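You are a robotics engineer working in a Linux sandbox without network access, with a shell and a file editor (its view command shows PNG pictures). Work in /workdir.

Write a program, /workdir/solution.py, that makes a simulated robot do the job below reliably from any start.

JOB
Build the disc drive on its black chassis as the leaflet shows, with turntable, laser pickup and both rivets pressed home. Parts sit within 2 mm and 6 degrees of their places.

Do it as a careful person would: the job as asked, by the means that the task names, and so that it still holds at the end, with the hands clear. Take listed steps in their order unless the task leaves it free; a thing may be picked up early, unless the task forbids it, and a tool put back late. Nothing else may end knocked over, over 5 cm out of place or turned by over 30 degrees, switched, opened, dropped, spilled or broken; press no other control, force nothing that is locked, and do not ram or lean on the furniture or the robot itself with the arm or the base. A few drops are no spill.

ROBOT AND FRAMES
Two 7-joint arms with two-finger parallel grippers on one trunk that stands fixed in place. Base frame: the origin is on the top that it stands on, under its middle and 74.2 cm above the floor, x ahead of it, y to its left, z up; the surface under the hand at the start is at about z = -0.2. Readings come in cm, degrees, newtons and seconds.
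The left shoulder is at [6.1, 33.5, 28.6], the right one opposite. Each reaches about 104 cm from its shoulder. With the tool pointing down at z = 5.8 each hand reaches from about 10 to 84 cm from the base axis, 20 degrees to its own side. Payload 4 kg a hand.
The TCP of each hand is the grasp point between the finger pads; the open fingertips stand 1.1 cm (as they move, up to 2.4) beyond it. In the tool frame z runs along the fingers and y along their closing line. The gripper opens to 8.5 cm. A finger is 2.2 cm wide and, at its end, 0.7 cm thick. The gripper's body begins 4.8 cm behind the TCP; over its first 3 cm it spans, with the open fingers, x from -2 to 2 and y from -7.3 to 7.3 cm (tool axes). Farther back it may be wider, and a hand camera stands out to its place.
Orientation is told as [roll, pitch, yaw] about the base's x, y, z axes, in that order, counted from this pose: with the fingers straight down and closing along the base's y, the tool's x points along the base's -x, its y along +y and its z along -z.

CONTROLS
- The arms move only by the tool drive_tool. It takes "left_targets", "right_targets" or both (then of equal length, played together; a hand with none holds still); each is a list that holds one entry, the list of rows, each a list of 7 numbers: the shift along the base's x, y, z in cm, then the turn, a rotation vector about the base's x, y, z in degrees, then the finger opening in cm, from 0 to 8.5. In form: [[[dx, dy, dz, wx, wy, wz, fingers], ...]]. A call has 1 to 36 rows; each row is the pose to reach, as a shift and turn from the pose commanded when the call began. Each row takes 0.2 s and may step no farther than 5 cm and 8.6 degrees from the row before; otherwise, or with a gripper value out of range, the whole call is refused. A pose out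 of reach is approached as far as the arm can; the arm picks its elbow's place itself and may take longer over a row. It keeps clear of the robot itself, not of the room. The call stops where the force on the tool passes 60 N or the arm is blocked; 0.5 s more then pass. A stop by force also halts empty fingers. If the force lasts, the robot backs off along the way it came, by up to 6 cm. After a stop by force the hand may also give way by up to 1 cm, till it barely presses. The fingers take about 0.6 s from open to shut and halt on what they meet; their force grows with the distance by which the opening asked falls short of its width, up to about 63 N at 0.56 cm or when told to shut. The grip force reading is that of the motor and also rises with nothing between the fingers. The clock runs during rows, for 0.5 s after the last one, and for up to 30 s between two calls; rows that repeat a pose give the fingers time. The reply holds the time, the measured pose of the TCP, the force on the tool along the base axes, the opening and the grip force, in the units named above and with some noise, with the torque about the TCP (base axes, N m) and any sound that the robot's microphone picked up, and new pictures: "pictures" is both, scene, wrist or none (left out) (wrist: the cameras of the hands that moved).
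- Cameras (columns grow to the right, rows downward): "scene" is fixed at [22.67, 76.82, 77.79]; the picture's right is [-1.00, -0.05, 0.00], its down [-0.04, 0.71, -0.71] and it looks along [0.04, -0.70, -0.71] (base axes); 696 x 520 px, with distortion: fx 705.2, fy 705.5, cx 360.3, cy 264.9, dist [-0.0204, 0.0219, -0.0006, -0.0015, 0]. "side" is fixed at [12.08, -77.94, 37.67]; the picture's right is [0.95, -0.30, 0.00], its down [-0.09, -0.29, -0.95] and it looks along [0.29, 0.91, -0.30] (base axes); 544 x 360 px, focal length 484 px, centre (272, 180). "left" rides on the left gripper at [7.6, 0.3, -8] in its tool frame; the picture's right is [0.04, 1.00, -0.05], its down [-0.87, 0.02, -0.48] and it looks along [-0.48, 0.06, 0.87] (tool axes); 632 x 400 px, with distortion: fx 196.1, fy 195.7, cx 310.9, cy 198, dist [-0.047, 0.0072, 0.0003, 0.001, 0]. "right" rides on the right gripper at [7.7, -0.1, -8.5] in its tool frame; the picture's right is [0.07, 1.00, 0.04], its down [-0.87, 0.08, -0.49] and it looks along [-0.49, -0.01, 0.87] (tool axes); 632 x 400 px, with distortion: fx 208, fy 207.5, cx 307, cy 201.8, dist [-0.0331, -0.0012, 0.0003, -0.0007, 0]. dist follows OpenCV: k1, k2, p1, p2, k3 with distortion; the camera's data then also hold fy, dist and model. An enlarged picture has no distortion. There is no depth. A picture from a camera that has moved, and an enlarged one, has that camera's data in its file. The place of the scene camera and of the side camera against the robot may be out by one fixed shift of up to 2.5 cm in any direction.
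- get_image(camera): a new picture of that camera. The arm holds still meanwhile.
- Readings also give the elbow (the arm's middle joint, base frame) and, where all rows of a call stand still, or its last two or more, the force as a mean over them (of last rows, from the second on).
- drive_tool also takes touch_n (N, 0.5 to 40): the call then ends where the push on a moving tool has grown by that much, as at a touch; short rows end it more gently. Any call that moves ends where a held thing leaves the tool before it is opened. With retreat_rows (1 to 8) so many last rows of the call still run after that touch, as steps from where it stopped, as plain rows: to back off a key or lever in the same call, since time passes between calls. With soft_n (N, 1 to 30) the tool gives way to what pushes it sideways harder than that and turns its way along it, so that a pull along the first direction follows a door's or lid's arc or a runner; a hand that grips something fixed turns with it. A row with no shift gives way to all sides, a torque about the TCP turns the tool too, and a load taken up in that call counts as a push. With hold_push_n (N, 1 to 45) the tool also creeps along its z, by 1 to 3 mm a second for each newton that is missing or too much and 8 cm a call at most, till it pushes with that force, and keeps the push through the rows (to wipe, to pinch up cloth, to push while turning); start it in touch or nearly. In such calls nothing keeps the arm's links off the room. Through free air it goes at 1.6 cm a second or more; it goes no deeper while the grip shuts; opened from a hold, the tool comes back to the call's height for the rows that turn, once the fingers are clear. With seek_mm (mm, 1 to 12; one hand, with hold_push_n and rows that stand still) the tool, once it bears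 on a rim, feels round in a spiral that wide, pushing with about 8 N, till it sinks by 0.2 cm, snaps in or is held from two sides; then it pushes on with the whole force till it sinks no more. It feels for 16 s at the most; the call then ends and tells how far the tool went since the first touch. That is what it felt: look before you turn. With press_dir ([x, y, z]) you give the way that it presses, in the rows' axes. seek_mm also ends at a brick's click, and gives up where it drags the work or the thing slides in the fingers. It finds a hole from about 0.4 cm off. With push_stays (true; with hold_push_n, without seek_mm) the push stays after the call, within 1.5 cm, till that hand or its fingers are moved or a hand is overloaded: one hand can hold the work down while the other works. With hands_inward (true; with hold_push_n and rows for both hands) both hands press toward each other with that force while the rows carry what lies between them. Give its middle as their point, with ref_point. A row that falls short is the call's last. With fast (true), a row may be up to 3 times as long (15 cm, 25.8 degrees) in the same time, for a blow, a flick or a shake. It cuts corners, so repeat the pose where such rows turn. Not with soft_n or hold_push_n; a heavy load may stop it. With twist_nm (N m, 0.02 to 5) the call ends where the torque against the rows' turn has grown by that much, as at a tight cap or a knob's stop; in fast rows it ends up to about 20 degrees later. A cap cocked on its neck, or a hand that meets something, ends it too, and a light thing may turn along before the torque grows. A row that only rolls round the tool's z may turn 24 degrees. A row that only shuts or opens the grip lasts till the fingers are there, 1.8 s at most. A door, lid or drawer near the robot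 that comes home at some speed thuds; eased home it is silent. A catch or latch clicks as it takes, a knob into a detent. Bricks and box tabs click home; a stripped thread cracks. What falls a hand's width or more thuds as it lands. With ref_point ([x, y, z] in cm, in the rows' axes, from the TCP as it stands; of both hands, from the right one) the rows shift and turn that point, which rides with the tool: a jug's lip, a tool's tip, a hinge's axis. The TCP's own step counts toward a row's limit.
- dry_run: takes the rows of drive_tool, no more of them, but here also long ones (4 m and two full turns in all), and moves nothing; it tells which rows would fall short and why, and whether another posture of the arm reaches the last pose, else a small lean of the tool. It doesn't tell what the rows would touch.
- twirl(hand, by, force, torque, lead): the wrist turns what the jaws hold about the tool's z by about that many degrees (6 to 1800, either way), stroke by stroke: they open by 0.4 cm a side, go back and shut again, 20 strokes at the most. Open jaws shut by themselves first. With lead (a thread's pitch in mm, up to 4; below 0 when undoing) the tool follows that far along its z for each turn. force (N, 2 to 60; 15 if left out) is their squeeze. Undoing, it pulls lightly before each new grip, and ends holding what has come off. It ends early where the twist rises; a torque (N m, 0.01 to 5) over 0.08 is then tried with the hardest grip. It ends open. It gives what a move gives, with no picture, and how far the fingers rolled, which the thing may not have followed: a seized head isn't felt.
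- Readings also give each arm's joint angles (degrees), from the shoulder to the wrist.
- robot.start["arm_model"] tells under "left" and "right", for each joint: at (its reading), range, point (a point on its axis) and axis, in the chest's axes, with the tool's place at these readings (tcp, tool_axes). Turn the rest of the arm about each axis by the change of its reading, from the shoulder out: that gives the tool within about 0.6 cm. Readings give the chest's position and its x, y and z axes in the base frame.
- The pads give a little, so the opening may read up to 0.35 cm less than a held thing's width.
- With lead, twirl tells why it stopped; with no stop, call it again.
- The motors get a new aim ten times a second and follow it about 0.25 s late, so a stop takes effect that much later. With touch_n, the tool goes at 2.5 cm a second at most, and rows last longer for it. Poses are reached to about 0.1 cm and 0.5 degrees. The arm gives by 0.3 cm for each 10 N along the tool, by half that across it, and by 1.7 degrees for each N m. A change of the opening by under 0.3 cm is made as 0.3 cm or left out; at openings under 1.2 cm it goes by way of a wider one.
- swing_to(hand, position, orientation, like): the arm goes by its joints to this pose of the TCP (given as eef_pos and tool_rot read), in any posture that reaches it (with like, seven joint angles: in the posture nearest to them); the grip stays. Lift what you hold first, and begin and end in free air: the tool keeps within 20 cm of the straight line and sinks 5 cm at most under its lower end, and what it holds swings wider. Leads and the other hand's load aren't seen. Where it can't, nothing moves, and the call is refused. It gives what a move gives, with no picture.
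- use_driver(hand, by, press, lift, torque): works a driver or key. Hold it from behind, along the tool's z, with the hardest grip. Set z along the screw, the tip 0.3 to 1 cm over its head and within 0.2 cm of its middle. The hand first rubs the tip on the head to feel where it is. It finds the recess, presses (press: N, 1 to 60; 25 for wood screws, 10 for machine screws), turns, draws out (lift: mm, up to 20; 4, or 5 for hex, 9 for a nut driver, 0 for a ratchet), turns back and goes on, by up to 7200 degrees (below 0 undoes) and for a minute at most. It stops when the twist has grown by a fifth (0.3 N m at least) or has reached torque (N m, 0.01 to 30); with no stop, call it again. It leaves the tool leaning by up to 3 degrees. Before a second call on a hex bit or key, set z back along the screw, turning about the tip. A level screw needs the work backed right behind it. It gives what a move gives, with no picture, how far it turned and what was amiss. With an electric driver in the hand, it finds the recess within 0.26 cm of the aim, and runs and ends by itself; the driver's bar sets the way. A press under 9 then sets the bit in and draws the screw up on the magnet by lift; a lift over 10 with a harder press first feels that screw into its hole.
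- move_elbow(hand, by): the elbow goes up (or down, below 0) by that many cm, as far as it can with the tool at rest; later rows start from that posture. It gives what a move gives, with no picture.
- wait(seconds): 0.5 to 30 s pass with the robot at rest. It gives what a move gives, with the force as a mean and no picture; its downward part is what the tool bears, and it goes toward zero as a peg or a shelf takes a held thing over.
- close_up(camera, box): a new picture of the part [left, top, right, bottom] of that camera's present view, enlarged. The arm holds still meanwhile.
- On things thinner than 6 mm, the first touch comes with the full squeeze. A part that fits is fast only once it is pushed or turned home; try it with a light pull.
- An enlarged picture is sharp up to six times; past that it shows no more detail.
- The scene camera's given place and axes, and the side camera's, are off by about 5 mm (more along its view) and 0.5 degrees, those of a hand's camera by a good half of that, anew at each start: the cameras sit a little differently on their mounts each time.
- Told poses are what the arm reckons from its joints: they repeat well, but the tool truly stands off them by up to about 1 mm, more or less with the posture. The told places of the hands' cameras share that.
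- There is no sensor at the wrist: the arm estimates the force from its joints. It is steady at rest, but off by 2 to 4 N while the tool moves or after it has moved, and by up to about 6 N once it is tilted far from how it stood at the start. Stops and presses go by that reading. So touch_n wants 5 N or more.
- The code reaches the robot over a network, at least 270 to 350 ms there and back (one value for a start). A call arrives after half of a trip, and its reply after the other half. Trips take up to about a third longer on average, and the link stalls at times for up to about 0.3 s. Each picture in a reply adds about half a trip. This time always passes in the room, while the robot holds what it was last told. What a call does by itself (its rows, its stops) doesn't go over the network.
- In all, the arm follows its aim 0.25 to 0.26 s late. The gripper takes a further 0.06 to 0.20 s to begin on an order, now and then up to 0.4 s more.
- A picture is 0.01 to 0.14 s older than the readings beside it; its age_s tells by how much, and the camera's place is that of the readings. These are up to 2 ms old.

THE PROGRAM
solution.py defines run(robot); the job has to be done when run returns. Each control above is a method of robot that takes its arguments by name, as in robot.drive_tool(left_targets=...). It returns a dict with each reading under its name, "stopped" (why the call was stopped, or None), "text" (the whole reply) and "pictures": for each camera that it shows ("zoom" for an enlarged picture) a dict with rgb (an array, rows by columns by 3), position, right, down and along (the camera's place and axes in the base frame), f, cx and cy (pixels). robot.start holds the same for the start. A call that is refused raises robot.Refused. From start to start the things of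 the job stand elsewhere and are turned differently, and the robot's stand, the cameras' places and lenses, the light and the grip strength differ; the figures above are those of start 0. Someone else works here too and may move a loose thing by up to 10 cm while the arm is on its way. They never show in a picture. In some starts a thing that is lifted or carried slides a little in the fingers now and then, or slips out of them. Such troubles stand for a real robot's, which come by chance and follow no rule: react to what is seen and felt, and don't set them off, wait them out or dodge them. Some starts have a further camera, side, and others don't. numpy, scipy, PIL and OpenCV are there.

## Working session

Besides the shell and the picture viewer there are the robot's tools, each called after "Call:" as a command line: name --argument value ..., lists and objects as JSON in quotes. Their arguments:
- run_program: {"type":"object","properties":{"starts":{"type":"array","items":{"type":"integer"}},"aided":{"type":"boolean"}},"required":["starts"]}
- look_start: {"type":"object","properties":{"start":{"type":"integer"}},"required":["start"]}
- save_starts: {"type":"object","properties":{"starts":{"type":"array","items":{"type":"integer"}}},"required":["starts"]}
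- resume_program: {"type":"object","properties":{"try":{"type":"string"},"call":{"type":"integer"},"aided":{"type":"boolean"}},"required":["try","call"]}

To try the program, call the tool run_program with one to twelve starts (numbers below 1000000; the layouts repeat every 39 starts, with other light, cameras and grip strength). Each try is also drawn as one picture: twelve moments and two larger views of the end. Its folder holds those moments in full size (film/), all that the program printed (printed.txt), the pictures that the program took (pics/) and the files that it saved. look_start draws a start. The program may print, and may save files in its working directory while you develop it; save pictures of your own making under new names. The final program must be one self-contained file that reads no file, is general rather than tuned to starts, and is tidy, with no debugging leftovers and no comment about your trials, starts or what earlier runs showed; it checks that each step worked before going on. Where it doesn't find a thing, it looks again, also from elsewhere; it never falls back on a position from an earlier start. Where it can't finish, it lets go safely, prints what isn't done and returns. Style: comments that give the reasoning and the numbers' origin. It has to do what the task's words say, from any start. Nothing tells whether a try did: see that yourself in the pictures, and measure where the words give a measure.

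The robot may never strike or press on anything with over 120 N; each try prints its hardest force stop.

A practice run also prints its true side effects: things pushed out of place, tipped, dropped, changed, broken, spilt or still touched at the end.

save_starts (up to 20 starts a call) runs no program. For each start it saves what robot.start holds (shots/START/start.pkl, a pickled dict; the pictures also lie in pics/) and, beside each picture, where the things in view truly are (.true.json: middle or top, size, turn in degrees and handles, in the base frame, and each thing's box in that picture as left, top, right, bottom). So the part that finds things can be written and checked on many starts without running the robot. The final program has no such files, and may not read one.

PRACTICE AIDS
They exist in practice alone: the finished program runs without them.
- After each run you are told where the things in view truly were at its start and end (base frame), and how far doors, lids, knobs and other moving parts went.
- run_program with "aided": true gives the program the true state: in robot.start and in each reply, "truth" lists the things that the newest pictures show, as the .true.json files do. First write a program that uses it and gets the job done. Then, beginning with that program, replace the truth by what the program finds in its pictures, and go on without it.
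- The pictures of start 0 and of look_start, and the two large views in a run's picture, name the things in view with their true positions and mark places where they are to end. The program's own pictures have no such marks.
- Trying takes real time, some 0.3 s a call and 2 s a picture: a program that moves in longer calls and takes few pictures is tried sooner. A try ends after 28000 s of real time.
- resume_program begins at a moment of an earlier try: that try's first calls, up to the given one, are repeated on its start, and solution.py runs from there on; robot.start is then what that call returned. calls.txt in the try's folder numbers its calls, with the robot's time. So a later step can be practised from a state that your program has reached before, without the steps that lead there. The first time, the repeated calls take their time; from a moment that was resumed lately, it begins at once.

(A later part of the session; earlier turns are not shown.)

```bash
cd /workdir && cat dev/src/00_head.py dev/src/20_parts.py dev/src/40_arm.py
```

```text
"""Builds the disc drive on its chassis.

Every thing is known as a small solid model. Its pose is measured by fitting the model's edges to
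enlarged pictures from the hand cameras, and the same models keep the hands clear of the room.
Lengths are in cm, angles in degrees, forces in N. Poses are 4 x 4 matrices in the base frame.
"""
import collections
import colorsys
import functools
import itertools

import cv2
import numpy as np
from scipy.optimize import least_squares
from scipy.spatial.transform import Rotation

X, Y, Z = np.eye(3)


# ------------------------------------------------------------------------------------------------
# Poses
# ------------------------------------------------------------------------------------------------

def unit(v):
    return v / np.maximum(np.linalg.norm(v, axis=-1, keepdims=True), 1e-12)


def norm(v):
    return np.linalg.norm(v, axis=-1)


def shift(v):
    T = np.eye(4)
    T[:3, 3] = v
    return T


def turn(v):
    """The turn by a rotation vector in degrees."""
    T = np.eye(4)
    T[:3, :3] = cv2.Rodrigues(np.radians(np.asarray(v, float)))[0]
    return T


def turn_of(T):
    return Rotation.from_matrix(T[..., :3, :3]).as_rotvec(degrees=True)


def moved(T, by=(0, 0, 0), turned=(0, 0, 0)):
    """T shifted, and turned about its own origin, along the base axes."""
    out = turn(turned) @ T
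    out[:3, 3] = T[:3, 3] + by
    return out


def change(A, B):
    """The shift and turn that take pose A to pose B, as six numbers."""
    return np.r_[B[:3, 3] - A[:3, 3], turn_of(B @ inv(A))]


def inv(T):
    return np.linalg.inv(T)


def apply(T, points):
    return np.asarray(points, float) @ T[:3, :3].T + T[:3, 3]


def angle(a, b):
    return np.degrees(np.arccos(np.clip((unit(a) * unit(b)).sum(-1), -1, 1)))


def wrap(degrees):
    return (degrees + 180) % 360 - 180


def heading(v):
    return np.degrees(np.arctan2(v[..., 1], v[..., 0]))


def swing(a, b):
    """The shortest turn that takes direction a to direction b, as a rotation vector."""
    return unit(np.cross(a, b)) * angle(a, b)[..., None]


def circle(n):
    a = 2 * np.pi * np.arange(n) / n
    return np.c_[np.cos(a), np.sin(a)]


# ------------------------------------------------------------------------------------------------
# The kit. Its lengths are read off enlarged pictures and scaled to a chassis 22.4 long; all pieces
# share one size factor, which is measured anew. In the chassis's frame x runs to the right as the
# leaflet draws it, y away from the reader, and z up from the board.
# ------------------------------------------------------------------------------------------------

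FLOOR, BOSS, TOWER = 1.2, 2.05, 5.4     # heights of the chassis's floor, pulley boss and towers
GEAR_PINS = (-6.2, -3.4, 2.7), (-7.4, -0.33, 3.3), (-6.2, 2.3, 3.85)
DAMPER_PINS = [(x, y, 3.45) for x in (-1.8, 7.4) for y in (2.0, -2.0)]
RIVET_HOLES = (0, 5.2), (0, -5.2)
BOARD_THICK, PLATE = 0.9, 0.4           # thickness of the board and of the bridge


def chassis_shape():
    shape = Shape(0.1).box((-11.2, 11.2), (-7.3, 7.3), (0, 0.8))
    shape.box((-10.5, 10.5), (-6.5, 6.5), (0, FLOOR), edges=False)
    for wall, z in (0, 0.8), (0, 1.82), (0.24, 1.82), (0.24, FLOOR):
        shape.rectangle((wall - 10.5, 10.5 - wall), (wall - 6.5, 6.5 - wall), z)
    for side in (-1, 1):
        shape.box((side * 10.26, side * 10.5), (-6.5, 6.5), (0, 1.82), edges=False)
        shape.box((-10.5, 10.5), (side * 6.26, side * 6.5), (0, 1.82), edges=False)
        shape.box((-1.8, 1.8), (side * 4.4, side * 6), (FLOOR, TOWER)).ring(0.32, TOWER, (0, side * 5.2))
        shape.turned([(0.2, TOWER), (0.2, 5.8), (0.12, 6)], (side * 1.2, side * 5.2))
    for x, y, top in (*GEAR_PINS, *DAMPER_PINS):
        shape.turned([(0.25, FLOOR), (0.25, top - 0.25), (0.165, top)], (x, y))
    shape.turned([(0.6, FLOOR), (0.6, BOSS)], GEAR_PINS[2][:2])
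    return shape.turned([(1.2, FLOOR), (1.2, 2.48), (1.1, 2.58)], (-4, 4.8))


def frame_shape():
    shape = Shape(0.1).box((-5.54, 5.54), (-2.68, 2.68), (0, 0.27)).box((0.4, 2.8), (-1.48, 1.48), (0.5, 0.98))
    shape.turned([(1.18, 0.27), (1.18, 1.07), (0.19, 1.07), (0.19, 1.65), (0.12, 1.8)], (-2.8, 0))
    for side in (-1, 1):
        shape.box((-3.56, 3.56), (side * 2.68, side * 2.81), (0, 1.23))
        shape.ring(0.295, 0.27, (4.6, side * 2)).ring(0.295, 0.27, (-4.6, side * 2))
        shape.turned([(0.2, 0.98), (0.2, 1.45), (0.13, 1.6)], (2, side * 0.8))
    for x in (-0.85, 3.93):
        shape.box((x - 0.15, x + 0.15), (-1.37, 1.37), (0.27, 0.93))
    return shape


def bridge_shape():
    shape = Shape(0.1, twofold=True).box((-2.2, 2.2), (-6.2, 6.2), (0, PLATE)).ring(1.38, PLATE)
    for side in (-1, 1):
        shape.box((side * 2.02, side * 2.2), (-3.98, 3.98), (PLATE, 1.06))
        shape.ring(0.335, PLATE, (0, side * 5.2)).ring(0.22, PLATE, (side * 1.2, side * 5.2))
    return shape


def damper_shape():
    half = [(0.745, 0), (0.8, 0.055), (0.8, 0.445), (0.73, 0.515), (0.6, 0.515)]
    return bored(Shape(0.09, twofold=True).turned(half + [(r, 1.41 - z) for r, z in half[::-1]]))


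def pickup_shape():
    shape = Shape(0.08).box((-1.2, 1.2), (-1.5, 1.5), (0, 1.2)).box((0.2, 1.12), (-1.33, 1.33), (1.2, 1.28))
    shape.ring(0.3, 0, (0.4, 0.8)).ring(0.3, 0, (0.4, -0.8))
    return shape.turned([(0.53, 1.2), (0.53, 1.35), (0.3, 1.35), (0.21, 1.42)], (-0.5, 0))


def wheel_shape(lower, disc, hub, toothed=False):
    """Up to three cylinders on one another, each as (radius, top). Teeth count to half their depth."""
    profile = [(lower[0], 0), lower] if lower[1] else []
    profile += [(disc[0], lower[1]), disc, (hub[0], disc[1]), (hub[0], hub[1] - 0.06), (hub[0] - 0.06, hub[1])]
    return Shape(0.09, toothed).turned(profile)


def bored(shape):
    return shape.ring(0.28, 0).ring(0.28, shape.cones[-1, 5])


CHASSIS = chassis_shape()
BOARD = Shape(0.5).box((-29, 29), (-15.8, 13.8), (-BOARD_THICK, 0))
BLOCK = Shape(0.5).box((-11.55, -2.5), (-14.25, -11.4), (0, 1.7))      # the wooden one that is fixed to the board
# The leaflet, from the middle of its lower edge, with the dark plan view that is printed on it.
LEAFLET = Shape(0.2).box((-21, 21), (0, 30.2), (-0.05, 0)).rectangle((7.7, 18), (1, 7.8), 0)
LEAFLET_LEAN = 60
LEAFLET_BULK = Shape(5).box((-22, 22), (-0.5, 31.5), (-20, 0.5))     # with its prop and a margin
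LEAFLET_STRIP = Shape(5).box((-40, 40), (-0.5, 35), (-20, 0.5))      # wherever behind the board it stands
# What lies round the work place isn't looked at, so the hands keep high over it, and short of the wall.
OUTSKIRTS = (Shape(9).box((-120, -46), (-40, 40), (0, 18)).box((46, 120), (-40, 40), (0, 18))
             .box((-46, 46), (24, 40), (0, 18)).box((-46, 46), (33, 40), (0, 120)))
DAMPER = damper_shape()
RIVET = Shape(0.08).turned([(0.21, 0), (0.3, 0.15), (0.3, 1.3), (0.65, 1.3), (0.65, 2.2), (0.55, 2.3)])
TURNTABLE = Shape(0.08).turned([(1.4, 0), (1.4, 0.91), (0.72, 0.91), (0.58, 1.32)])

# Hue, how far it may stray, and the range of saturation. They are wide, since glare pales a colour.
COLOURS = {'red': (355, 35, 0.2, 1), 'orange': (26, 22, 0.45, 1), 'yellow': (52, 20, 0.2, 1),
           'green': (135, 28, 0.18, 1), 'blue': (220, 22, 0.38, 1), 'white': (0, 180, 0, 0.25),
           'grey': (0, 180, 0, 0.5)}


class Hold:
    """A place for the fingers. Its frame has the closing line as y; the pads touch along its z."""

    def __init__(self, width, low, high, at=(0, 0), turned=(0, 0, 0), cost=0.0):
        self.width, self.length, self.cost = width, high - low, cost
        self.frame = shift((*at, (low + high) / 2)) @ turn(turned)


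class Part:
    """seat is where its underside ends up; entry is how far above that it first meets its pin or hole.
    face is the height at which it can be pressed down and the gap to leave between the fingertips
    for that. mark is a colour and where it shows, for a part that is otherwise grey."""

    def __init__(self, name, shape, colour, seat, entry, holds, face=None, push_fit=False, mark=None):
        self.name, self.shape, self.colour, self.seat, self.entry = name, shape, colour, seat, entry
        self.holds, self.face, self.push_fit, self.mark = holds, face, push_fit, mark
        self.soft = shape is DAMPER

    def like(self, other):
        return self.shape is other.shape and self.colour == other.colour


def damper(name, colour, pin):
    return Part(name, DAMPER, colour, (*pin[:2], FLOOR), pin[2] - FLOOR,
                [Hold(1.6, 0, 1.4), Hold(1.4, 0.1, 1.3, turned=90 * X, cost=1)], face=(1.4, 0.9))     # astride the pin


def rivet(name, hole):
    return Part(name, RIVET, 'white', (*hole, TOWER + PLATE - 1.3), 1.3,
                [Hold(1.3, 1.3, 2.2), Hold(2.3, 0.9, 1.4, turned=90 * X, cost=1)], face=(2.3, 0), push_fit=True)


def wheel(name, colour, pin, foot, lower, disc, hub, toothed=False):
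    return Part(name, bored(wheel_shape(lower, disc, hub, toothed)), colour, (*pin[:2], foot), pin[2] - foot,
                [Hold(2 * hub[0], disc[1], hub[1]), Hold(2 * disc[0] - 0.15 * toothed, lower[1], disc[1], cost=3)],
                face=(hub[1], 0))


# The leaflet's steps 2 to 9. The frame lies on the 1.4 high dampers, and carries the next two parts.
DECK = FLOOR + 1.4
PARTS = [
    wheel('large gear', 'white', GEAR_PINS[0], FLOOR, (0, 0), (2.4, 0.78), (0.8, 1.9), toothed=True),
    wheel('double gear', 'yellow', GEAR_PINS[1], FLOOR, (0.88, 0.85), (2.1, 1.4), (0.7, 2.4), toothed=True),
    wheel('belt pulley', 'red', GEAR_PINS[2], BOSS, (0.78, 0.71), (1.9, 1.17), (0.7, 2.22)),
    damper('rear blue damper', 'blue', DAMPER_PINS[0]),
    damper('front blue damper', 'blue', DAMPER_PINS[1]),
    damper('rear orange damper', 'orange', DAMPER_PINS[2]),
    damper('front orange damper', 'orange', DAMPER_PINS[3]),
    Part('motor frame', frame_shape(), 'grey', (2.8, 0, DECK), DAMPER_PINS[0][2] - DECK,
         [Hold(5.7, 0, 1.2, (x, 0), cost=abs(x) / 2) for x in (0.7, 2.5, -2.5)], face=(1.23, 4.8)),    # on its rails
    Part('turntable', TURNTABLE, 'grey', (0, 0, DECK + 1.05), 0.75,
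         [Hold(2.8, 0, 0.9), Hold(1.3, 0.15, 1.15, turned=90 * X, cost=3)],
         face=(1.3, 0), push_fit=True, mark=('yellow', (0, 0, 1.3))),
    Part('laser pickup', pickup_shape(), 'grey', (4.4, 0, DECK + 1.0), 0.6,
         [Hold(3.0, 0, 1.2), Hold(2.4, 0, 1.2, turned=90 * Z)],
         face=(1.2, 1.5), push_fit=True, mark=('green', (0.7, 0, 1.28))),     # astride the lens
    Part('clamp bridge', bridge_shape(), 'grey', (0, 0, TOWER), 0.6,
         [Hold(4.4, 0, 1.1, (0, y), 90 * Z, cost=abs(y) / 2) for y in (0, 2.5, -2.5)], face=(PLATE, 5)),
    Part('disc clamper', wheel_shape((1.25, 0.63), (1.66, 0.96), (0.77, 2.0)), 'green', (0, 0, TOWER + PLATE - 0.63), 0.63,
         [Hold(1.6, 0.97, 2.0), Hold(3.4, 0.55, 1.05, cost=3)], face=(2.0, 0)),
    rivet('rear rivet', RIVET_HOLES[0]),
    rivet('front rivet', RIVET_HOLES[1])]


# ------------------------------------------------------------------------------------------------
# The hand and the arm
# ------------------------------------------------------------------------------------------------

DOWN = np.diag([-1.0, 1, -1, 1])                # the tool's axes at zero roll, pitch and yaw
UPPER_ARM, FOREARM, WRIST = 42.08, 31.44, 30.95  # between the joints of arm_model, and on to the TCP
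PAD_WIDTH, PAD_THICK, WIDEST = 2.2, 0.72, 8.5
HIGH = 36.0     # a TCP height at which the fingers pass over the leaflet, the tallest thing about
SIGHT = unit(np.array([0, -0.27, 1]))           # where in a camera's view things are best looked at
# The pale sides of the shut pads, in the tool frame. They show how the camera really sits on the hand.
PLATES = Shape(0.06).box((1.09, 1.1), (0.09, 0.565), (-1.21, 2.22)).box((1.09, 1.1), (-0.565, -0.09), (-1.21, 2.22))


class Trouble(Exception):
    """A step didn't go as planned."""


def fingertip(opening):
    """How far the tips stand beyond the TCP: they swing on 5.7 cm links, from 2.4 shut to 1.1 open."""
    return 2.4 + 5.7 * (np.sqrt(1 - (opening / 11.4 - 0.103) ** 2) - 1)


def hand_shape(opening):
    """The hand as far as it blocks its own camera's view, drawn a little large."""
    shape, gap, tip = Shape(1), opening / 2, fingertip(opening)
    for side in (-1, 1):
        for half, ys, zs in ((1.22, (-0.12, 0.7), (tip - 3.8, tip + 0.05)), (0.9, (0, 1.5), (tip - 4, tip - 0.7)),
                             (1.5, (0, 3.3), (-9, tip - 3.6)), (2.1, (-1.0, 1.5), (-8, tip - 3.75))):
            shape.box((-half, half), side * (gap + np.array(ys)), zs)
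    return shape.box((-2, 2), (-4, 4), (-12, -4.8))


def hand_balls(opening, camera):
    """The hand and wrist as balls (x, y, z, radius) in the tool frame, for keeping clear of things."""
    gap, tip = opening / 2, fingertip(opening)
    knuckle = np.array([5.5, -6.35]) + opening / WIDEST * np.array([0.7, -2.35])
    r = PAD_THICK / 2
    finger = [(x, gap + r, tip - z, r) for x in (-0.74, -0.25, 0.25, 0.74) for z in (r, 0.9, 1.5, 2.3, 3.2)]
    finger += [(x, gap + y, tip, 0) for x in (-1.1, 1.1) for y in (0, PAD_THICK)]
    finger += [(x, gap + 0.92, tip - z, 0.55) for x in (-0.3, 0.3) for z in (1.4, 2.1, 2.9)]
    finger += [(x, gap + 0.75, tip - 4.45, 0.7) for x in (-1.35, -0.45, 0.45, 1.35)]
    finger += [(x, gap / 2 + 1.05, tip / 2 - 6.1, 1.0) for x in (-1.1, 1.1)]
    finger += [(x, gap + 2.55, tip - 5.1, 0.8) for x in (-0.7, 0.7)]
    finger += [(0, gap + 1.6, tip - 4.2, 0.95), (0, *knuckle, 1.5),
               (0, *(knuckle + (gap + 2.55, tip - 5.1)) / 2, 1.5)]
    balls = [(x, side * y, z, r) for side in (-1, 1) for x, y, z, r in finger]
    balls += [(0, 0, -9, 4), (0, 0, -12, 4.3), (0, 0, -15, 4.8), (0, 0, -19, 5.2), (0, 0, -24, 5.8), (0, 0, -30, 7)]
    balls += [(*apply(camera, (0, 0, -1.2)), 3.3), (5, 0, -12, 2.5), (5, -2, -17.5, 3), (5, 2, -17.5, 3)]
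    return np.array(balls)


def skin(body):
    """Some points of a body, as balls without a radius."""
    return np.pad(body.world(body.shape.points[::8]), ((0, 0), (0, 1)))


class Arm:
    def __init__(self, robot, side):
        self.robot, self.side = robot, side
        start = robot.start
        model = start['arm_model'][side]
        self.shoulder = np.add(start['chest position'], (*model['point'][0][:2], model['point'][1][2]))
        out = turn(np.sign(self.shoulder[1]) * 45 * Z)     # parked, it points away from the work
        self.park = shift(self.shoulder * (1, 1, 0)) @ out @ shift((46, 0, HIGH)) @ turn(180 * Z) @ DOWN
        self.roll_sense = np.sign(model['axis'][6][2])    # how the last joint's reading follows the yaw
        self.snaps = 0              # how many push fits have been heard to go home
        self.note(start)
        self.command, self.readings = self.pose, 1
        self.opening = WIDEST       # as asked for; width is as measured
        self.held = None            # the body in the fingers, in the tool frame
        self.lens = start['pictures'].get(side) or robot.get_image(camera=side)['pictures'][side]
        self.told_mount = inv(self.pose) @ camera_pose(self.lens)
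        self.mount = self.told_mount
        self.gains = np.ones(3)     # the camera's white balance

    def note(self, reply):
        self.reply = reply
        self.snaps += 'snap' in str(reply.get('heard'))
        self.pose = shift(reply[self.side + '_eef_pos'])
        self.pose[:3, :3] = Rotation.from_euler('xyz', reply[self.side + '_tool_rot'], degrees=True).as_matrix()
        self.pose = self.pose @ DOWN
        self.width = reply[self.side + '_width']
        self.grip = reply[self.side + '_gripper_force']
        self.force = np.array(reply[self.side + '_force'])
        self.joints = np.array(reply[self.side + '_joint angles'])
        self.elbow = np.array(reply[self.side + '_elbow'])

    @property
    def holding(self):
        return self.grip > 0.8 and self.width > 0.3

    @property
    def load(self):
        """The held body in the base frame."""
        return self.held.at(self.pose @ self.held.pose)

    def near(self, pose, cm, degrees):
        miss = change(self.pose, pose)
        return norm(miss[:3]) < cm and norm(miss[3:]) < degrees

    # Reach

    def wrist(self, poses):
        return poses[..., :3, 3] - WRIST * poses[..., :3, 2]

    def high_elbow(self, poses):
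        """Where the elbow is for these tool poses when it stands as high as it can."""
        out = self.wrist(poses) - self.shoulder
        far, along = norm(out)[..., None], unit(out)
        ahead = (UPPER_ARM ** 2 - FOREARM ** 2 + far ** 2) / (2 * far)
        rise = np.sqrt(np.maximum(UPPER_ARM ** 2 - ahead ** 2, 0))
        return self.shoulder + ahead * along + rise * unit(Z - along * along[..., 2:])

    def slack(self, poses):
        """By how many degrees the joints stay inside their ranges at these poses, with a high elbow.

        The wrist is also kept from lying straight or bending backward, and the upper arm from standing
        upright: there the joints may flip over into a posture that has its stops in the way.
        """
        wrist, elbow, pointing = self.wrist(poses), self.high_elbow(poses), poses[..., :3, 2]
        out, forearm = wrist - self.shoulder, unit(wrist - elbow)
        bend = np.degrees(np.arccos(np.clip((norm(out) ** 2 - UPPER_ARM ** 2 - FOREARM ** 2)
                                            / (2 * UPPER_ARM * FOREARM), -1, 1)))
        hinge = np.cross(forearm, pointing)
        pitch = angle(forearm, pointing)
        return np.min([145 - bend, (bend - 8) / 3, 117 - pitch, pitch - 8,
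                       (120 - angle(hinge, np.cross(Z, out))) / 2,
                       (168 - angle(hinge, -poses[..., :3, 1])) / 2,
                       86 - angle(elbow - self.shoulder, out * (1, 1, 0)),
                       norm(out[..., :2]) - 15], axis=0)

    def coordinates(self, poses):
        """Tool poses as distance and bearing from the shoulder, height, lean and yaw. The yaw counts on
        from the middle of the last joint's range. So an even change from one such set to another goes
        round the arm's base, and never through that joint's stop."""
        R, out = poses @ DOWN, poses[..., :2, 3] - self.shoulder[:2]
        middle = heading(self.wrist(poses) - self.shoulder) + 180
        lean = swing(Z, R[..., :3, 2])
        yaw = np.degrees(np.arctan2(R[..., 1, 0] - R[..., 0, 1], R[..., 0, 0] + R[..., 1, 1]))
        return np.stack([norm(out), heading(out), R[..., 2, 3], lean[..., 0], lean[..., 1], middle + wrap(yaw - middle)], -1)

    def pose_at(self, c):
        position = self.shoulder * (1, 1, 0) + apply(turn(c[1] * Z), (c[0], 0, c[2]))
        return shift(position) @ turn((c[3], c[4], 0)) @ turn(c[5] * Z) @ DOWN

    def effort(self, goal, start=None):
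        """Roughly the seconds that a move takes; a degree of bearing is about a cm."""
        d = self.coordinates(goal) - self.coordinates(self.pose if start is None else start)
        return norm(d[..., :3]) / 25 + (norm(d[..., 3:5]) + abs(d[..., 5])) / 60

    def steps(self, corners, cm, degrees):
        """Poses from one set of coordinates to the next, no farther apart than cm and degrees."""
        poses = []
        for a, b in zip(corners, corners[1:]):
            d = b - a
            length = norm(d[:3] * (1, np.radians(max(a[0], b[0])), 1))
            n = int(max(length / cm, (norm(d[3:5]) + abs(d[5])) / degrees)) + 1
            poses += [self.pose_at(a + d * (i + 1) / n) for i in range(n)]
        return np.array(poses)

    # Controls

    def drive(self, poses, **options):
        """Runs through these poses; tells why it stopped early, if it did.

        Rows count from the commanded pose, which isn't told. Each move ends some 0.05 cm off it, so it is
        followed by a running mean of the readings, and taken from them afresh after a stop.
        """
        for first in range(0, len(poses), 36):
            batch = poses[first:first + 36]
            rows = [[*map(float, change(self.command, pose)), float(self.opening)] for pose in batch]
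            self.note(self.robot.drive_tool(**{self.side + '_targets': [rows]}, **options))
            sound = not self.reply['stopped'] and self.near(batch[-1], 0.3, 1.5)
            self.readings = min(self.readings + 1, 5) if sound else 1
            self.command = moved(batch[-1], *np.split(change(batch[-1], self.pose) / self.readings, 2))
            if self.reply['stopped']:
                return self.reply['stopped']
        return None

    def straight(self, pose, cm=4.0, **options):
        d = change(self.command, pose)
        n = int(max(norm(d[:3]) / cm, norm(d[3:]) / 8)) + 1
        return self.drive([moved(self.command, *np.split(d * (i + 1) / n, 2)) for i in range(n)], **options)

    def settle(self, pose, within):
        """Goes to a pose close by, and corrects till the readings show it no farther aside than this."""
        for _ in range(5):
            self.straight(pose, 0.6)
            if norm(change(self.pose, pose)[:2]) < within:
                break

    def fingers(self, opening):
        self.opening = float(np.clip(opening, 0, WIDEST))
        self.note(self.robot.drive_tool(**{self.side + '_targets': [[[0, 0, 0, 0, 0, 0, self.opening]]]}))

    def raise_elbow(self, allowed=1.3):
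        """The elbow drifts sideways as the tool turns, while slack() counts on a high one."""
        sag = self.high_elbow(self.pose)[2] - self.elbow[2]
        if sag > allowed:
            self.note(self.robot.move_elbow(hand=self.side, by=float(sag + 1)))

    def reach_out(self, radius, spin=0):
        """Takes the hand up high, to this distance from the shoulder's upright axis."""
        out = unit((self.pose[:3, 3] - self.shoulder)[:2])
        goal = np.r_[self.shoulder[:2] + radius * out, HIGH]
        self.straight(moved(self.pose, goal - self.pose[:3, 3], spin * Z))

    def unflip(self):
        """With its second joint below zero the shoulder is flipped, and soon meets a stop. It comes
        right if the elbow goes round by the side to behind the shoulder, and from there over the top."""
        for _ in range(3):
            if self.joints[1] > 0:
                break
            if self.high_elbow(self.pose)[2] - self.elbow[2] < 3:
                self.note(self.robot.move_elbow(hand=self.side, by=-4.0))
            self.reach_out(22)
            self.raise_elbow(0.2)
            self.reach_out(44)

    def limber_up(self):
        """Gets from the start posture, whose last joint is near a stop, to the kind that slack() counts on."""
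        self.straight(moved(self.pose, (HIGH - self.pose[2, 3]) * Z))
        self.reach_out(44, -0.5 * self.joints[6] * self.roll_sense)
        self.unflip()
        self.raise_elbow()

    def look(self, point, radius):
        """An enlarged picture that shows at least radius round a point."""
        told = self.pose @ self.told_mount
        zoom = close_up(self.robot, self.side, self.lens, told, point, radius)
        self.pose = camera_pose(zoom) @ inv(self.told_mount)    # told to more digits than tool_rot
        rgb = np.clip(zoom['rgb'] * self.gains, 0, 255).astype(np.uint8)
        k = min(1.0, FINE * apply(inv(told), point)[2] / zoom['f'])
        return Picture(cv2.resize(rgb, None, fx=k, fy=k, interpolation=cv2.INTER_AREA), self.pose @ self.mount, k * zoom['f'],
                       (k * zoom['cx'] - 0.5, k * zoom['cy'] - 0.5), [Body(hand_shape(self.width), self.pose)])


def camera_pose(data):
    u, _, v = np.linalg.svd(np.c_[data['right'], data['down'], data['along']])
    T = shift(data['position'])
    T[:3, :3] = u @ v
    return T


def close_up(robot, name, lens, camera, point, radius):
    """Asks a camera for the part of its view round a point, enlarged six times at most."""
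    p = apply(inv(camera), point)
    size = np.array(lens['rgb'].shape[1::-1])
    if p[2] < 0.4 * norm(p):
        raise Trouble('the %s camera faces away from what it should see' % name)
    xy = p[:2] / p[2]
    k1, k2 = lens['dist'][:2] if 'dist' in lens else (0, 0)
    middle = lens['f'] * xy * (1 + k1 * (xy @ xy) + k2 * (xy @ xy) ** 2) + (lens['cx'], lens['cy'])
    half = size / 2 * np.clip(2 * radius * lens['f'] / p[2] * np.hypot(1, xy[1]) / size[1], 1 / 6, 1)
    middle = np.clip(middle, half, size - half)
    box = [int(v) for v in np.rint(np.r_[middle - half, middle + half])]
    return robot.close_up(camera=name, box=box)['pictures']['zoom']
```

```bash
cd /workdir && cat dev/src/50_room.py dev/src/70_survey.py dev/plantest.py dev/trace.py dev/sub.py dev/lg dev/ins
```

```text
# ------------------------------------------------------------------------------------------------
# Getting about
# ------------------------------------------------------------------------------------------------

class Room:
    """What stands round the hands, and the moves that keep clear of it. One arm works at a time."""

    def __init__(self, robot):
        self.arms = Arm(robot, 'right'), Arm(robot, 'left')
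        self.arm = self.arms[0]     # the one at work
        stands = Shape(5).turned([(6.5, -1), (6.5, 22)])    # the mast's foot between the arms
        for arm in self.arms:
            x, y = arm.shoulder[:2]
            stands.turned([(5.2, -1), (5.2, 20), (9, 20), (9, 70)], (x, y))     # with the room that a shoulder needs
            stands.box((x - 5.2, x + 5.2), (y - 5.2, y + 5.2), (-1, 1.5))
        self.things = {'stands': Body(stands, np.eye(4))}    # by name; parts by their Part
        self.table = HIGH - 14      # till the top has been looked at, the hands stay well above it

    def clearances(self, balls, poses, without=None, far=2.5):
        """For each pose and each ball, how far it stays from everything, up to far."""
        centres = balls[:, :3] @ poses[:, :3, :3].transpose(0, 2, 1) + poses[:, None, :3, 3]
        gaps = centres[..., 2] - self.table - balls[:, 3]
        for name, body in self.things.items():
            near = norm(centres - body.middle) - balls[:, 3] < body.radius + far
            if name is not without and near.any():
                radii = np.broadcast_to(balls[:, 3], near.shape)[near]
                gaps[near] = np.minimum(gaps[near], body.distance(centres[near], radii + far) - radii)
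        return np.minimum(gaps, far)

    def space(self, points, without):
        """How far these points lie from everything but the ground."""
        return np.min([body.distance(points) for name, body in self.things.items() if name not in (without, 'board')], 0)

    def bulk(self, arm):
        """The balls of a hand as it is now, and as it will be once its fingers have moved."""
        return np.r_[hand_balls(arm.width, arm.mount), skin(arm.held) if arm.held else hand_balls(arm.opening, arm.mount)]

    def route(self, arm, start, goal, balls, without=None):
        """The corners of the shortest clear way between two poses, or None. It may rise at the start,
        come down at the end, and go by one pose between them at which the arm is at ease."""
        ends = np.array([start, goal])
        a, b = arm.coordinates(ends)
        end_gaps, slack = self.clearances(balls, ends, without).min(1), min(arm.slack(ends).min(), 1) - 1

        @functools.cache
        def clear(*leg):
            poses = arm.steps(np.array(leg), 1.2, 4)
            if arm.slack(poses).min() < slack:
                return False
            # The arm cuts corners at speed, so it gets 1.5 cm, except where it leaves or nears an end.
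            away = norm(poses[:, None, :3, 3] - ends[:, :3, 3])
            aside = norm(poses[:, None, :2, 3] - ends[:, :2, 3])
            wanted = np.minimum(1.5, (np.minimum(end_gaps - 0.15, 0.4) + 0.25 * aside + 0.02 * away).min(1))
            return (self.clearances(balls, poses, without, far=1.6).min(1) >= wanted).all()

        firsts, lasts = ([end + (0, 0, up, 0, 0, 0) for up in (0, 3, 7, 13, 22)] for end in (a, b))
        vias = [[np.r_[radius, c[1], z, 0, 0, c[5]]] for c in np.linspace(a, b, 5)
                for radius in (38, 47, 56) for z in (16, 26, HIGH)]
        ways = [np.array([a, first, *via, last, b]) for first, via, last in itertools.product(firsts, [[]] + vias, lasts)]
        for corners in sorted(ways, key=lambda way: norm(np.diff(way[:, :3], axis=0)).sum() + 10 * len(way)):
            if all(clear(tuple(p), tuple(q)) for p, q in zip(corners, corners[1:])):
                return corners
        return None

    def follow(self, arm, corners):
        """Drives along a route. Each corner is held for a row, and the elbow is put right after
        every 100 degrees of turning."""
        poses = []
        for leg in zip(corners, corners[1:]):
            if norm(leg[1] - leg[0]) > 0.02:
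                poses += poses[-1:] + list(arm.steps(leg, 4.7, 8.1))
        while poses:
            count = next((i for i, pose in enumerate(poses) if norm(change(arm.pose, pose)[3:]) > 100), len(poses))
            stop = arm.drive(poses[:count])
            if stop:
                raise Trouble('the %s hand stopped on its way: %s' % (arm.side, stop))
            arm.raise_elbow()
            if count == len(poses) or not arm.near(poses[count - 1], 1, 4):
                return
            poses = poses[count - 1:]

    def travel(self, arm, goal):
        if arm is not self.arm:
            self.park()
            self.arm = arm
        for _ in range(3):
            corners = self.route(arm, arm.command, goal, self.bulk(arm))
            if corners is None:
                break
            self.follow(arm, corners)
            if arm.near(goal, 0.5, 2.5):
                return
        raise Trouble('the %s hand found no way to its goal' % arm.side)

    def park(self):
        self.travel(self.arm, self.arm.park)
        self.arm.unflip()

    def view_from(self, point, distance, arms=None, toward=None, unlike=(), spin=None):
        """Takes a hand to the handiest free pose from which its camera sees a point.

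        The fingers fill the lower half of the picture, so the point is put 15 degrees above its middle.
        toward is the wanted direction of view; without it the tool points down, or else leans a little.
        unlike lists places of the camera to keep away from; spin is the wanted turn of the last joint.
        """
        choices = []
        for arm in arms or self.arms:
            sight = arm.mount[:3, :3] @ SIGHT
            poses = []
            leans = [np.zeros(3)] + [22 * turn(a * Z)[:3, 0] for a in range(0, 360, 90)] * (toward is None)
            for lean, yaw in itertools.product(leans, range(0, 360, 30)):
                pose = turn(lean) @ turn(yaw * Z) @ DOWN
                if toward is not None:
                    pose = turn(swing(pose[:3, :3] @ sight, toward)) @ pose
                poses.append(moved(pose, point - pose[:3, :3] @ (arm.mount[:3, 3] + distance * sight)))
            poses = np.array(poses)
            arm.opening = WIDEST
            for pose in poses[(arm.slack(poses) > 5) & (self.clearances(self.bulk(arm), poses).min(1) > 1.5)]:
                eye = apply(pose, arm.mount[:3, 3])
                novelty = min([angle(eye - point, other - point) for other in unlike] + [22])
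                cost = arm.effort(pose) + 4 * (arm is not self.arm) + 0.12 * angle(eye - point, Z) - 0.5 * novelty
                if spin is not None:
                    c = arm.coordinates(pose)
                    cost += 0.1 * abs(c[5] - c[1] - 180 - spin) + 0.3 * norm(c[3:5])
                choices.append((cost, arm, pose))
        for _, arm, pose in sorted(choices, key=lambda choice: choice[0])[:6]:
            if self.route(arm, arm.command, pose, self.bulk(arm)) is not None:
                return self.travel(arm, pose)
        raise Trouble('no hand can get its camera there')

    def in_view(self, point, distance):
        """Whether the camera at work has a good view of a point as it stands."""
        camera = self.arm.pose @ self.arm.mount
        p = apply(inv(camera), point)
        return (0.75 < norm(p) / distance < 1.2 and angle(camera[:3, 3] - point, Z) < 30
                and (abs(unit(p) - SIGHT)[:2] < (0.42, 0.15)).all())

    def see(self, point, radius, subject=None):
        """A picture from the hand at work that knows which things, but for its subject, block the view."""
        picture = self.arm.look(point, radius)
        picture.blockers += [body for name, body in self.things.items()
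                             if name != subject and (name == 'chassis' or name in PARTS)]
        return picture

    def see_part(self, part, body):
        return self.see(body.middle, min(body.radius + 1.5, 6), part)


# ------------------------------------------------------------------------------------------------
# Finding the parts
# ------------------------------------------------------------------------------------------------

# Middles of the pictures that cover the board and its surroundings, in the chassis's frame.
TILES = [(-27, 8), (-27, -13), (-9, -13), (-9, 8), (9, 8), (9, -13), (27, -13), (27, 8)]
MORE_TILES = [(x, y) for x in (-36, -18, 0, 18, 36) for y in (12, -3, -20)]


def convincing(found, part, picture):
    """Whether a Fit shows this part: enough of its outline is there, round the right colour.
    Grey tells little, so a grey part has to show more edges, unless its coloured mark shows."""
    if found.rim < 0.42:
        return False
    body = found.body
    picture = picture.facing(body.middle, 1.5 * body.radius, COARSE if part.shape.toothed else 15)
    _, pixels, _, outer = picture.outline(body)
    if outer.sum() < 8:
        return False
    middle = picture.project(body.middle)
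    inside, outside = (picture.colour(middle + k * (pixels[outer] - middle)) for k in (0.75, 1.3))
    marked = part.mark and passes_for(picture.colour(picture.project(body.world(part.mark[1])) + 2 * circle(8)), part.mark[0])
    return (found.score > (12 if part.colour != 'grey' else 25 if marked else 45 * np.sqrt(part.shape.radius))
            and passes_for(inside, part.colour) and (part.colour != 'white' or inside.sum() > 1.1 * outside.sum()))


def stood(body, level, eye):
    """A body slid along the line of sight from eye till it stands on this level."""
    sight = eye - body.middle
    return body.at(moved(body.pose, sight * (level - body.lowest) / sight[2]))


class Survey:
    """Keeps track of where the loose parts lie."""

    def __init__(self, room):
        self.room = room
        self.loose = list(PARTS)
        self.lost_at = {}
        self.size = room.things['chassis'].size

    def missing(self):
        return [part for part in self.loose if part not in self.room.things]

    def behind(self, picture, pixel):
        """Where a pixel's ray first meets a known thing, and that thing's name; None for the top."""
        points = picture.on_plane(pixel, np.outer(self.room.table + np.arange(10, -0.01, -0.1), Z))
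        hits = [(np.argmax(inside), name) for name, body in self.room.things.items()
                if (inside := body.distance(points, 0.1) < 0.05).any()]
        index, name = min(hits, key=lambda hit: hit[0], default=(-1, None))
        return points[index], name

    def unclaimed(self, part, body, eye):
        """Whether a body that was seen from eye is more than a second sight of a known thing."""
        points = body.middle + 0.7 * (body.world(body.shape.points[::5]) - body.middle)
        beyond = body.middle + 4 * unit(body.middle - eye)
        for name, other in self.room.things.items():
            if name in PARTS and (name.like(part) or name in self.loose) and other.hides(beyond[None], eye):
                return False
            if name != 'board' and (other.distance(points, 0.1) < 0).mean() > 0.3:
                return False
        return True

    def scan(self, point, radius, any_way=False):
        """Looks for the missing parts within radius of a point. With any_way they may also have fallen:
        on any face, and onto the assembly."""
        picture = self.room.see(point, radius + 1.5)
        per_cm = picture.pixels_per_cm(point)
        finds = []

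        def look_for(parts, foot, reach):
            for i, part in enumerate(parts):
                if not any(part.like(other) for other in parts[:i]):
                    found = recognise(picture, part.shape, self.size, foot, reach, any_way)
                    if convincing(found, part, picture):
                        finds.append((found.score, part, stood(found.body, foot[2], picture.eye)))

        look_for([part for part in self.missing() if part.shape.radius > 4], point, radius)
        for pixel in spots(picture, 0.6 * per_cm) + spots(picture, 1.5 * per_cm):
            foot, name = self.behind(picture, pixel)
            beside = any(body.hides(foot[None], picture.eye, 0.3) for body in picture.blockers)
            if norm(foot - point) > radius or name in ('leaflet', 'stands', *self.loose) or beside and not any_way:
                continue
            colour = picture.colour(pixel + 0.45 * per_cm * circle(16))
            look_for([part for part in self.missing() if part.shape.radius < 4
                      and (part.colour == 'grey' or passes_for(colour, part.colour))], foot, 1.2)
        # A hub can pass for a small part, so the fit that explains more takes a place first.
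        for _, kind, body in sorted(finds, key=lambda find: -find[0]):
            part = next((part for part in self.missing() if part.like(kind)), None)
            if part and self.unclaimed(part, body, picture.eye):
                self.room.things[part] = body

    def sweep(self, points, radius, any_way=False, wanted=PARTS):
        """Scans round one point after another till none of the wanted parts is missing."""
        for point in points:
            if not set(wanted) & set(self.missing()):
                return
            try:
                if not self.room.in_view(point, 3.2 * radius):
                    self.room.view_from(point, 3.2 * radius)
            except Trouble:
                continue
            self.scan(point, radius, any_way)

    def on_board(self, tiles):
        return [apply(self.room.things['board'].pose, (x, y, 0)) for x, y in tiles]

    def take_stock(self):
        """Finds all loose parts afresh."""
        for part in self.loose:
            self.room.things.pop(part, None)
        way = 1 if self.room.arm.side == 'left' else -1
        self.sweep(self.on_board(TILES[::way]), 14)
        self.sweep(self.on_board(MORE_TILES[::-way]), 12, any_way=True)

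    def search(self, part):
        """Finds a part that has fallen or been moved: first near where it last was, then everywhere."""
        if part in self.lost_at:
            foot = np.r_[self.lost_at[part][:2], self.room.things['board'].pose[2, 3]]
            for radius in 7, 13:
                self.sweep([foot], radius, True, [part])
            self.sweep(foot + np.c_[6 * circle(4), [0] * 4], 8, True, [part])
        if part in self.missing():
            self.take_stock()
        if part in self.missing():
            raise Trouble('the %s is nowhere to be seen' % part.name)

    def lose(self, part, point):
        self.room.things.pop(part, None)
        self.lost_at[part] = point

    def grounded(self, pictures, body):
        """Sets a body on the surface that it nearly lies on, and flat if it nearly is. Pictures tell
        the distance least well, and this takes that doubt out."""
        room = self.room
        levels = np.r_[room.table, room.things['board'].world(np.outer((0, FLOOR), Z))[:, 2]]
        level = levels[1 if room.things['board'].distance(np.r_[body.middle[:2], room.table][None])[0] < 0.01 else 0]
        if (abs(room.things['chassis'].local(body.middle)[:2]) < (10.5, 6.5)).all():
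            level = levels[2]
        upright = swing(body.axis, np.sign(body.axis[2]) * Z)
        flat = np.radians(norm(upright)) * body.radius < 0.22 and abs(body.lowest - level) < 0.5
        if flat:
            body = body.at(shift(body.middle) @ turn(upright) @ shift(-body.middle) @ body.pose)
        else:
            level = min(level, room.table, key=lambda level: abs(level - body.lowest))
        if abs(body.lowest - level) > (0.6 if flat else 0.25):
            return body
        tilt = 0.02 if flat else 1
        return fit(pictures, stood(body, level, pictures[0].eye), (0.3, 0.3, 0.002, tilt, tilt, 3), 0.12).body

    def inspect(self, part):
        """Measures how a part lies, from close by and from two sides."""
        room = self.room
        if part in self.missing():
            self.search(part)
        body, pictures = room.things[part], []
        distance = 19 + body.radius
        while len(pictures) < 2:
            room.view_from(body.middle, distance, unlike=[picture.eye for picture in pictures])
            pictures.append(room.see(body.middle, body.radius + 2.5, part))
            # The first picture leaves the distance in doubt, so the second tries several.
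            sight = unit(pictures[0].eye - body.middle)
            freedom = (0.7, 0.7, 0.7, *[20 / body.radius] * 3)
            found = best_of(fit(pictures, fit(pictures, body.at(moved(body.pose, nearer * sight)), freedom, 0.4).body, freedom, 0.2)
                            for nearer in (0, -0.9, 0.9)[:2 * len(pictures) - 1])
            if len(pictures) == 1:
                foot = pictures[0].on_plane(pictures[0].project(body.middle), body.lowest * Z)
                found = best_of([found, recognise(pictures[0], part.shape, self.size, foot, 2, part in self.lost_at)])
            dbg('inspect', found.match, found.rim, found.score)
            if not convincing(found, part, pictures[0]):
                show(pictures[-1], found.body)
                self.lose(part, body.middle)
                raise Trouble("the %s isn't where it was" % part.name)
            body = found.body
        room.things[part] = self.grounded(pictures, body)
        return room.things[part]
exec(open('dev/lib.py').read())
def kind(p): return {'damper':'rubber damper','rivet':'push rivet','turntable':'disc turntable'}.get(p.name.split()[-1],p.name)
class Rb: pass
def fake_room(s):
    rb=Rb(); rb.start=pickle.load(open(f'shots/{s}/start.pkl','rb')); room=Room(rb); ch=true_chassis(s); lay_out(room,ch)
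    room.things['leaflet']=Body(LEAFLET_BULK,behind_board(room)@shift((5,0,0)))
    for a in room.arms: a.pose=a.command=a.park
    T=things(s)
    for part in PARTS:
        c=[t for t in T if t['name']==kind(part)]
        if not c: continue
        t=c[0]; T.remove(t); b=Body(part.shape,turn(t['yaw']*Z)@turn(t['tilt']*Y),ch.size); b=b.at(moved(b.pose,t['centre']-b.middle))
        lv=min((room.table,ch.pose[2,3]),key=lambda l:abs(l-b.lowest)); room.things[part]=b.at(moved(b.pose,(lv-b.lowest)*Z))
    return room,ch
if __name__=='__main__':
  import re
  for s in map(int,sys.argv[2:]):
    try: room,ch=fake_room(s)
    except IndexError: continue
    o=[]; t0=time.time()
    for part in PARTS:
        seat=Body(part.shape,ch.pose@shift(np.multiply(part.seat,ch.size)),ch.size)
        if part in room.things and re.search(sys.argv[1],part.name):
            st=part.name.split()[-1][:4]+' '
            for k in range(4):
                b=room.things[part]; p=plan_move(room,part,seat_goals(part,seat))
                if p: room.arm=p.arm; st+='%s c%.0f l%.0f/%.0f s%.0f'%(p.arm.side[0],p.cost,*[angle(q.pose[:3,2],-Z) for q in(p.pick,p.place)],p.arm.slack(p.place.pose)); break
                p=plan_move(room,part,resting_goals(room,part,b))
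                if p:
                    b=b.at(p.place.pose@inv(p.pick.pose)@b.pose); st+='S%s '%p.arm.side[0]; room.arm=p.arm
                    if part.shape is not RIVET and min(angle(b.axis,Z),angle(b.axis,-Z))<40: b=b.at(moved(b.pose,turned=swing(b.axis,np.sign(b.axis[2])*Z))); b=b.at(moved(b.pose,(ch.pose[2,3]-b.lowest)*Z))
                    room.things[part]=b; continue
                n=plan_nudge(room,part)
                if not n: st+='NONE at %s'%ch.local(b.middle); break
                st+='N '; room.things[part]=b.at(moved(b.pose,change(*n[2:])[:3]))
            else: st+='FAILED'
            o.append(st)
        room.things[part]=seat
    print(s,ch.pose[:2,3],' | '.join(o),'%.0fs'%(time.time()-t0),flush=True)


# ---- dev tracing (not part of the final program) ----
import pickle as _pickle, time as _time
_LOG=[]; _TXT=open('log.txt','w'); _T0=_time.time()
def dbg(*a):
    print(*[np.round(x,2).tolist() if isinstance(x,(np.ndarray,float,np.floating)) else x for x in a],file=_TXT,flush=True)
class _Tr:
    def __init__(s,r): s.r=r; s.start=r.start; s.Refused=r.Refused; s.n=0; s.clock=0
    def __getattr__(s,k):
        def f(**kw):
            try: r=getattr(s.r,k)(**kw)
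            except s.Refused as e: dbg('   REFUSED',k,e); raise
            s.n+=1
            if k in('close_up','get_image'): return r
            if k=='dry_run': dbg('  #%d dry'%s.n,r['text'][:300]); return r
            h=kw.get('hand') or ('left' if 'left_targets' in kw else 'right'); rows=kw.get(h+'_targets',[[[]]])[0]; s.clock=r['clock']
            ex={a:b for a,b in r.items() if not a.startswith(('left','right','chest','text','clock','pictures','truth','stopped','stops so'))}
            dbg('  #%d %.0f/%.0fs'%(s.n,r['clock'],_time.time()-_T0),h[0],k[:5],len(rows),{a:b for a,b in kw.items() if 'targets' not in a and a!='hand'} or '',r[h+'_eef_pos'],r[h+'_tool_rot'],'F',r[h+'_force'],'w',r[h+'_width'],r[h+'_gripper_force'],'q',[int(v) for v in r[h+'_joint angles']],(r['stopped'] or '')[:160],ex or '')
            return r
        return f
_look=Arm.look
def _look2(self,point,radius,*a,**k):
    p=_look(self,point,radius,*a,**k)
    if p is not None:
        p.index=len(_LOG)
        _LOG.append(dict(n=self.robot.n,side=self.side,pose=self.pose,told=self.told_mount,mount=self.mount,f=p.f,centre=p.centre,png=cv2.imencode('.png',p.rgb)[1],width=self.width,point=np.array(point),tag=_TAG[0]))
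    return p
def show(p,*bodies):
    import sys
    _LOG[p.index].setdefault('px',[]).extend(p.outline(b)[1].astype(np.float16) for b in bodies); _LOG[p.index]['tag']=_TAG[0]+':'+sys._getframe(1).f_code.co_name
    _LOG[p.index].setdefault('bodies',[]).extend((b.pose,b.size) for b in bodies)
_att=Job.bring
def _att2(self,part,*a,**k): _TAG[0]=part.name; return _att(self,part,*a,**k)
Job.bring=_att2
_gr=Survey.grounded
def _gr2(self,pics,body,*a,**k):
    b=_gr(self,pics,body,*a,**k); dbg('grounded',change(body.pose,b.pose))
    for p in pics: show(p,b)
    return b
Survey.grounded=_gr2
_sc=Survey.scan
def _sc2(self,*a,**k):
    m=self.missing(); t=_time.time(); _sc(self,*a,**k); dbg('scan',a[0],a[1:],'%.0fs'%(_time.time()-t),[(p.name,self.room.things[p].middle.round(1).tolist()) for p in m if p in self.room.things])
Survey.scan=_sc2
_lo=lay_out
def lay_out(room,c): dbg('lay_out',c.pose[:3,3],heading(c.pose[:3,0]),round(c.size,4),change(room.arm.told_mount,room.arm.mount),room.arm.gains); _lo(room,c)
_fl=find_leaflet
def find_leaflet(room): _fl(room); b=room.things['leaflet']; dbg('leaflet',b.shape is LEAFLET_BULK,room.things['chassis'].local(b.pose[:3,3]),b.size)
_TAG=['']
Arm.look=_look2
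_run=run
def run(robot):
    try: _run(_Tr(robot))
    finally: _pickle.dump(_LOG,open('log.pkl','wb'))
def sub(p,a,b):
    import glob
    p=glob.glob(f'/workdir/dev/src/{p}*')[0] if p[0].isdigit() else p
    s=open(p).read(); assert s.count(a)==1,(p,a,s.count(a)); open(p,'w').write(s.replace(a,b))
def block(p,start,end,new):
    "replace from start up to (not including) end"
    import glob
    p=glob.glob(f'/workdir/dev/src/{p}*')[0] if p[0].isdigit() else p
    s=open(p).read(); assert s.count(start)==1,(p,start,s.count(start)); i=s.index(start); j=s.index(end,i+1) if end else len(s); open(p,'w').write(s[:i]+new+s[j:])
#!/bin/sh
# lg RUN : compact log
sed 's/, / /g; s/-0\.0\([] ]\)/0\1/g; s/\.0\([] ]\)/\1/g; s/stopped in row \([0-9]*\) ([a-z]* hand): the force on the tool changed[^{]*/TOUCH /' /workdir/runs/$1/log.txt | grep -v '^left_\|^right_\|^chest'
#!/bin/sh
# ins BATCH PATTERN : insertion digest
for r in /workdir/runs/$1_*; do echo "$(basename $r | cut -c10-): $(/workdir/dev/lg $(basename $r) | awk -v pat="$2" '/^==/{if(s~/ [dT]/)printf "%s | ",s; s=""; d=($0~pat); if(d)s=substr($2,1,1) substr($3,1,2) ($NF>0?$NF:"")} d&&/^plan/&&$6>20{s=s" L"int($6)} d&&/^down/{s=s" d"$4} d&&/^sought/{s=s" S"$4} d&&/heard/{s=s" H"} d&&/^TROUBLE/{s=s" T"} END{if(s)print s}')"; done
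```

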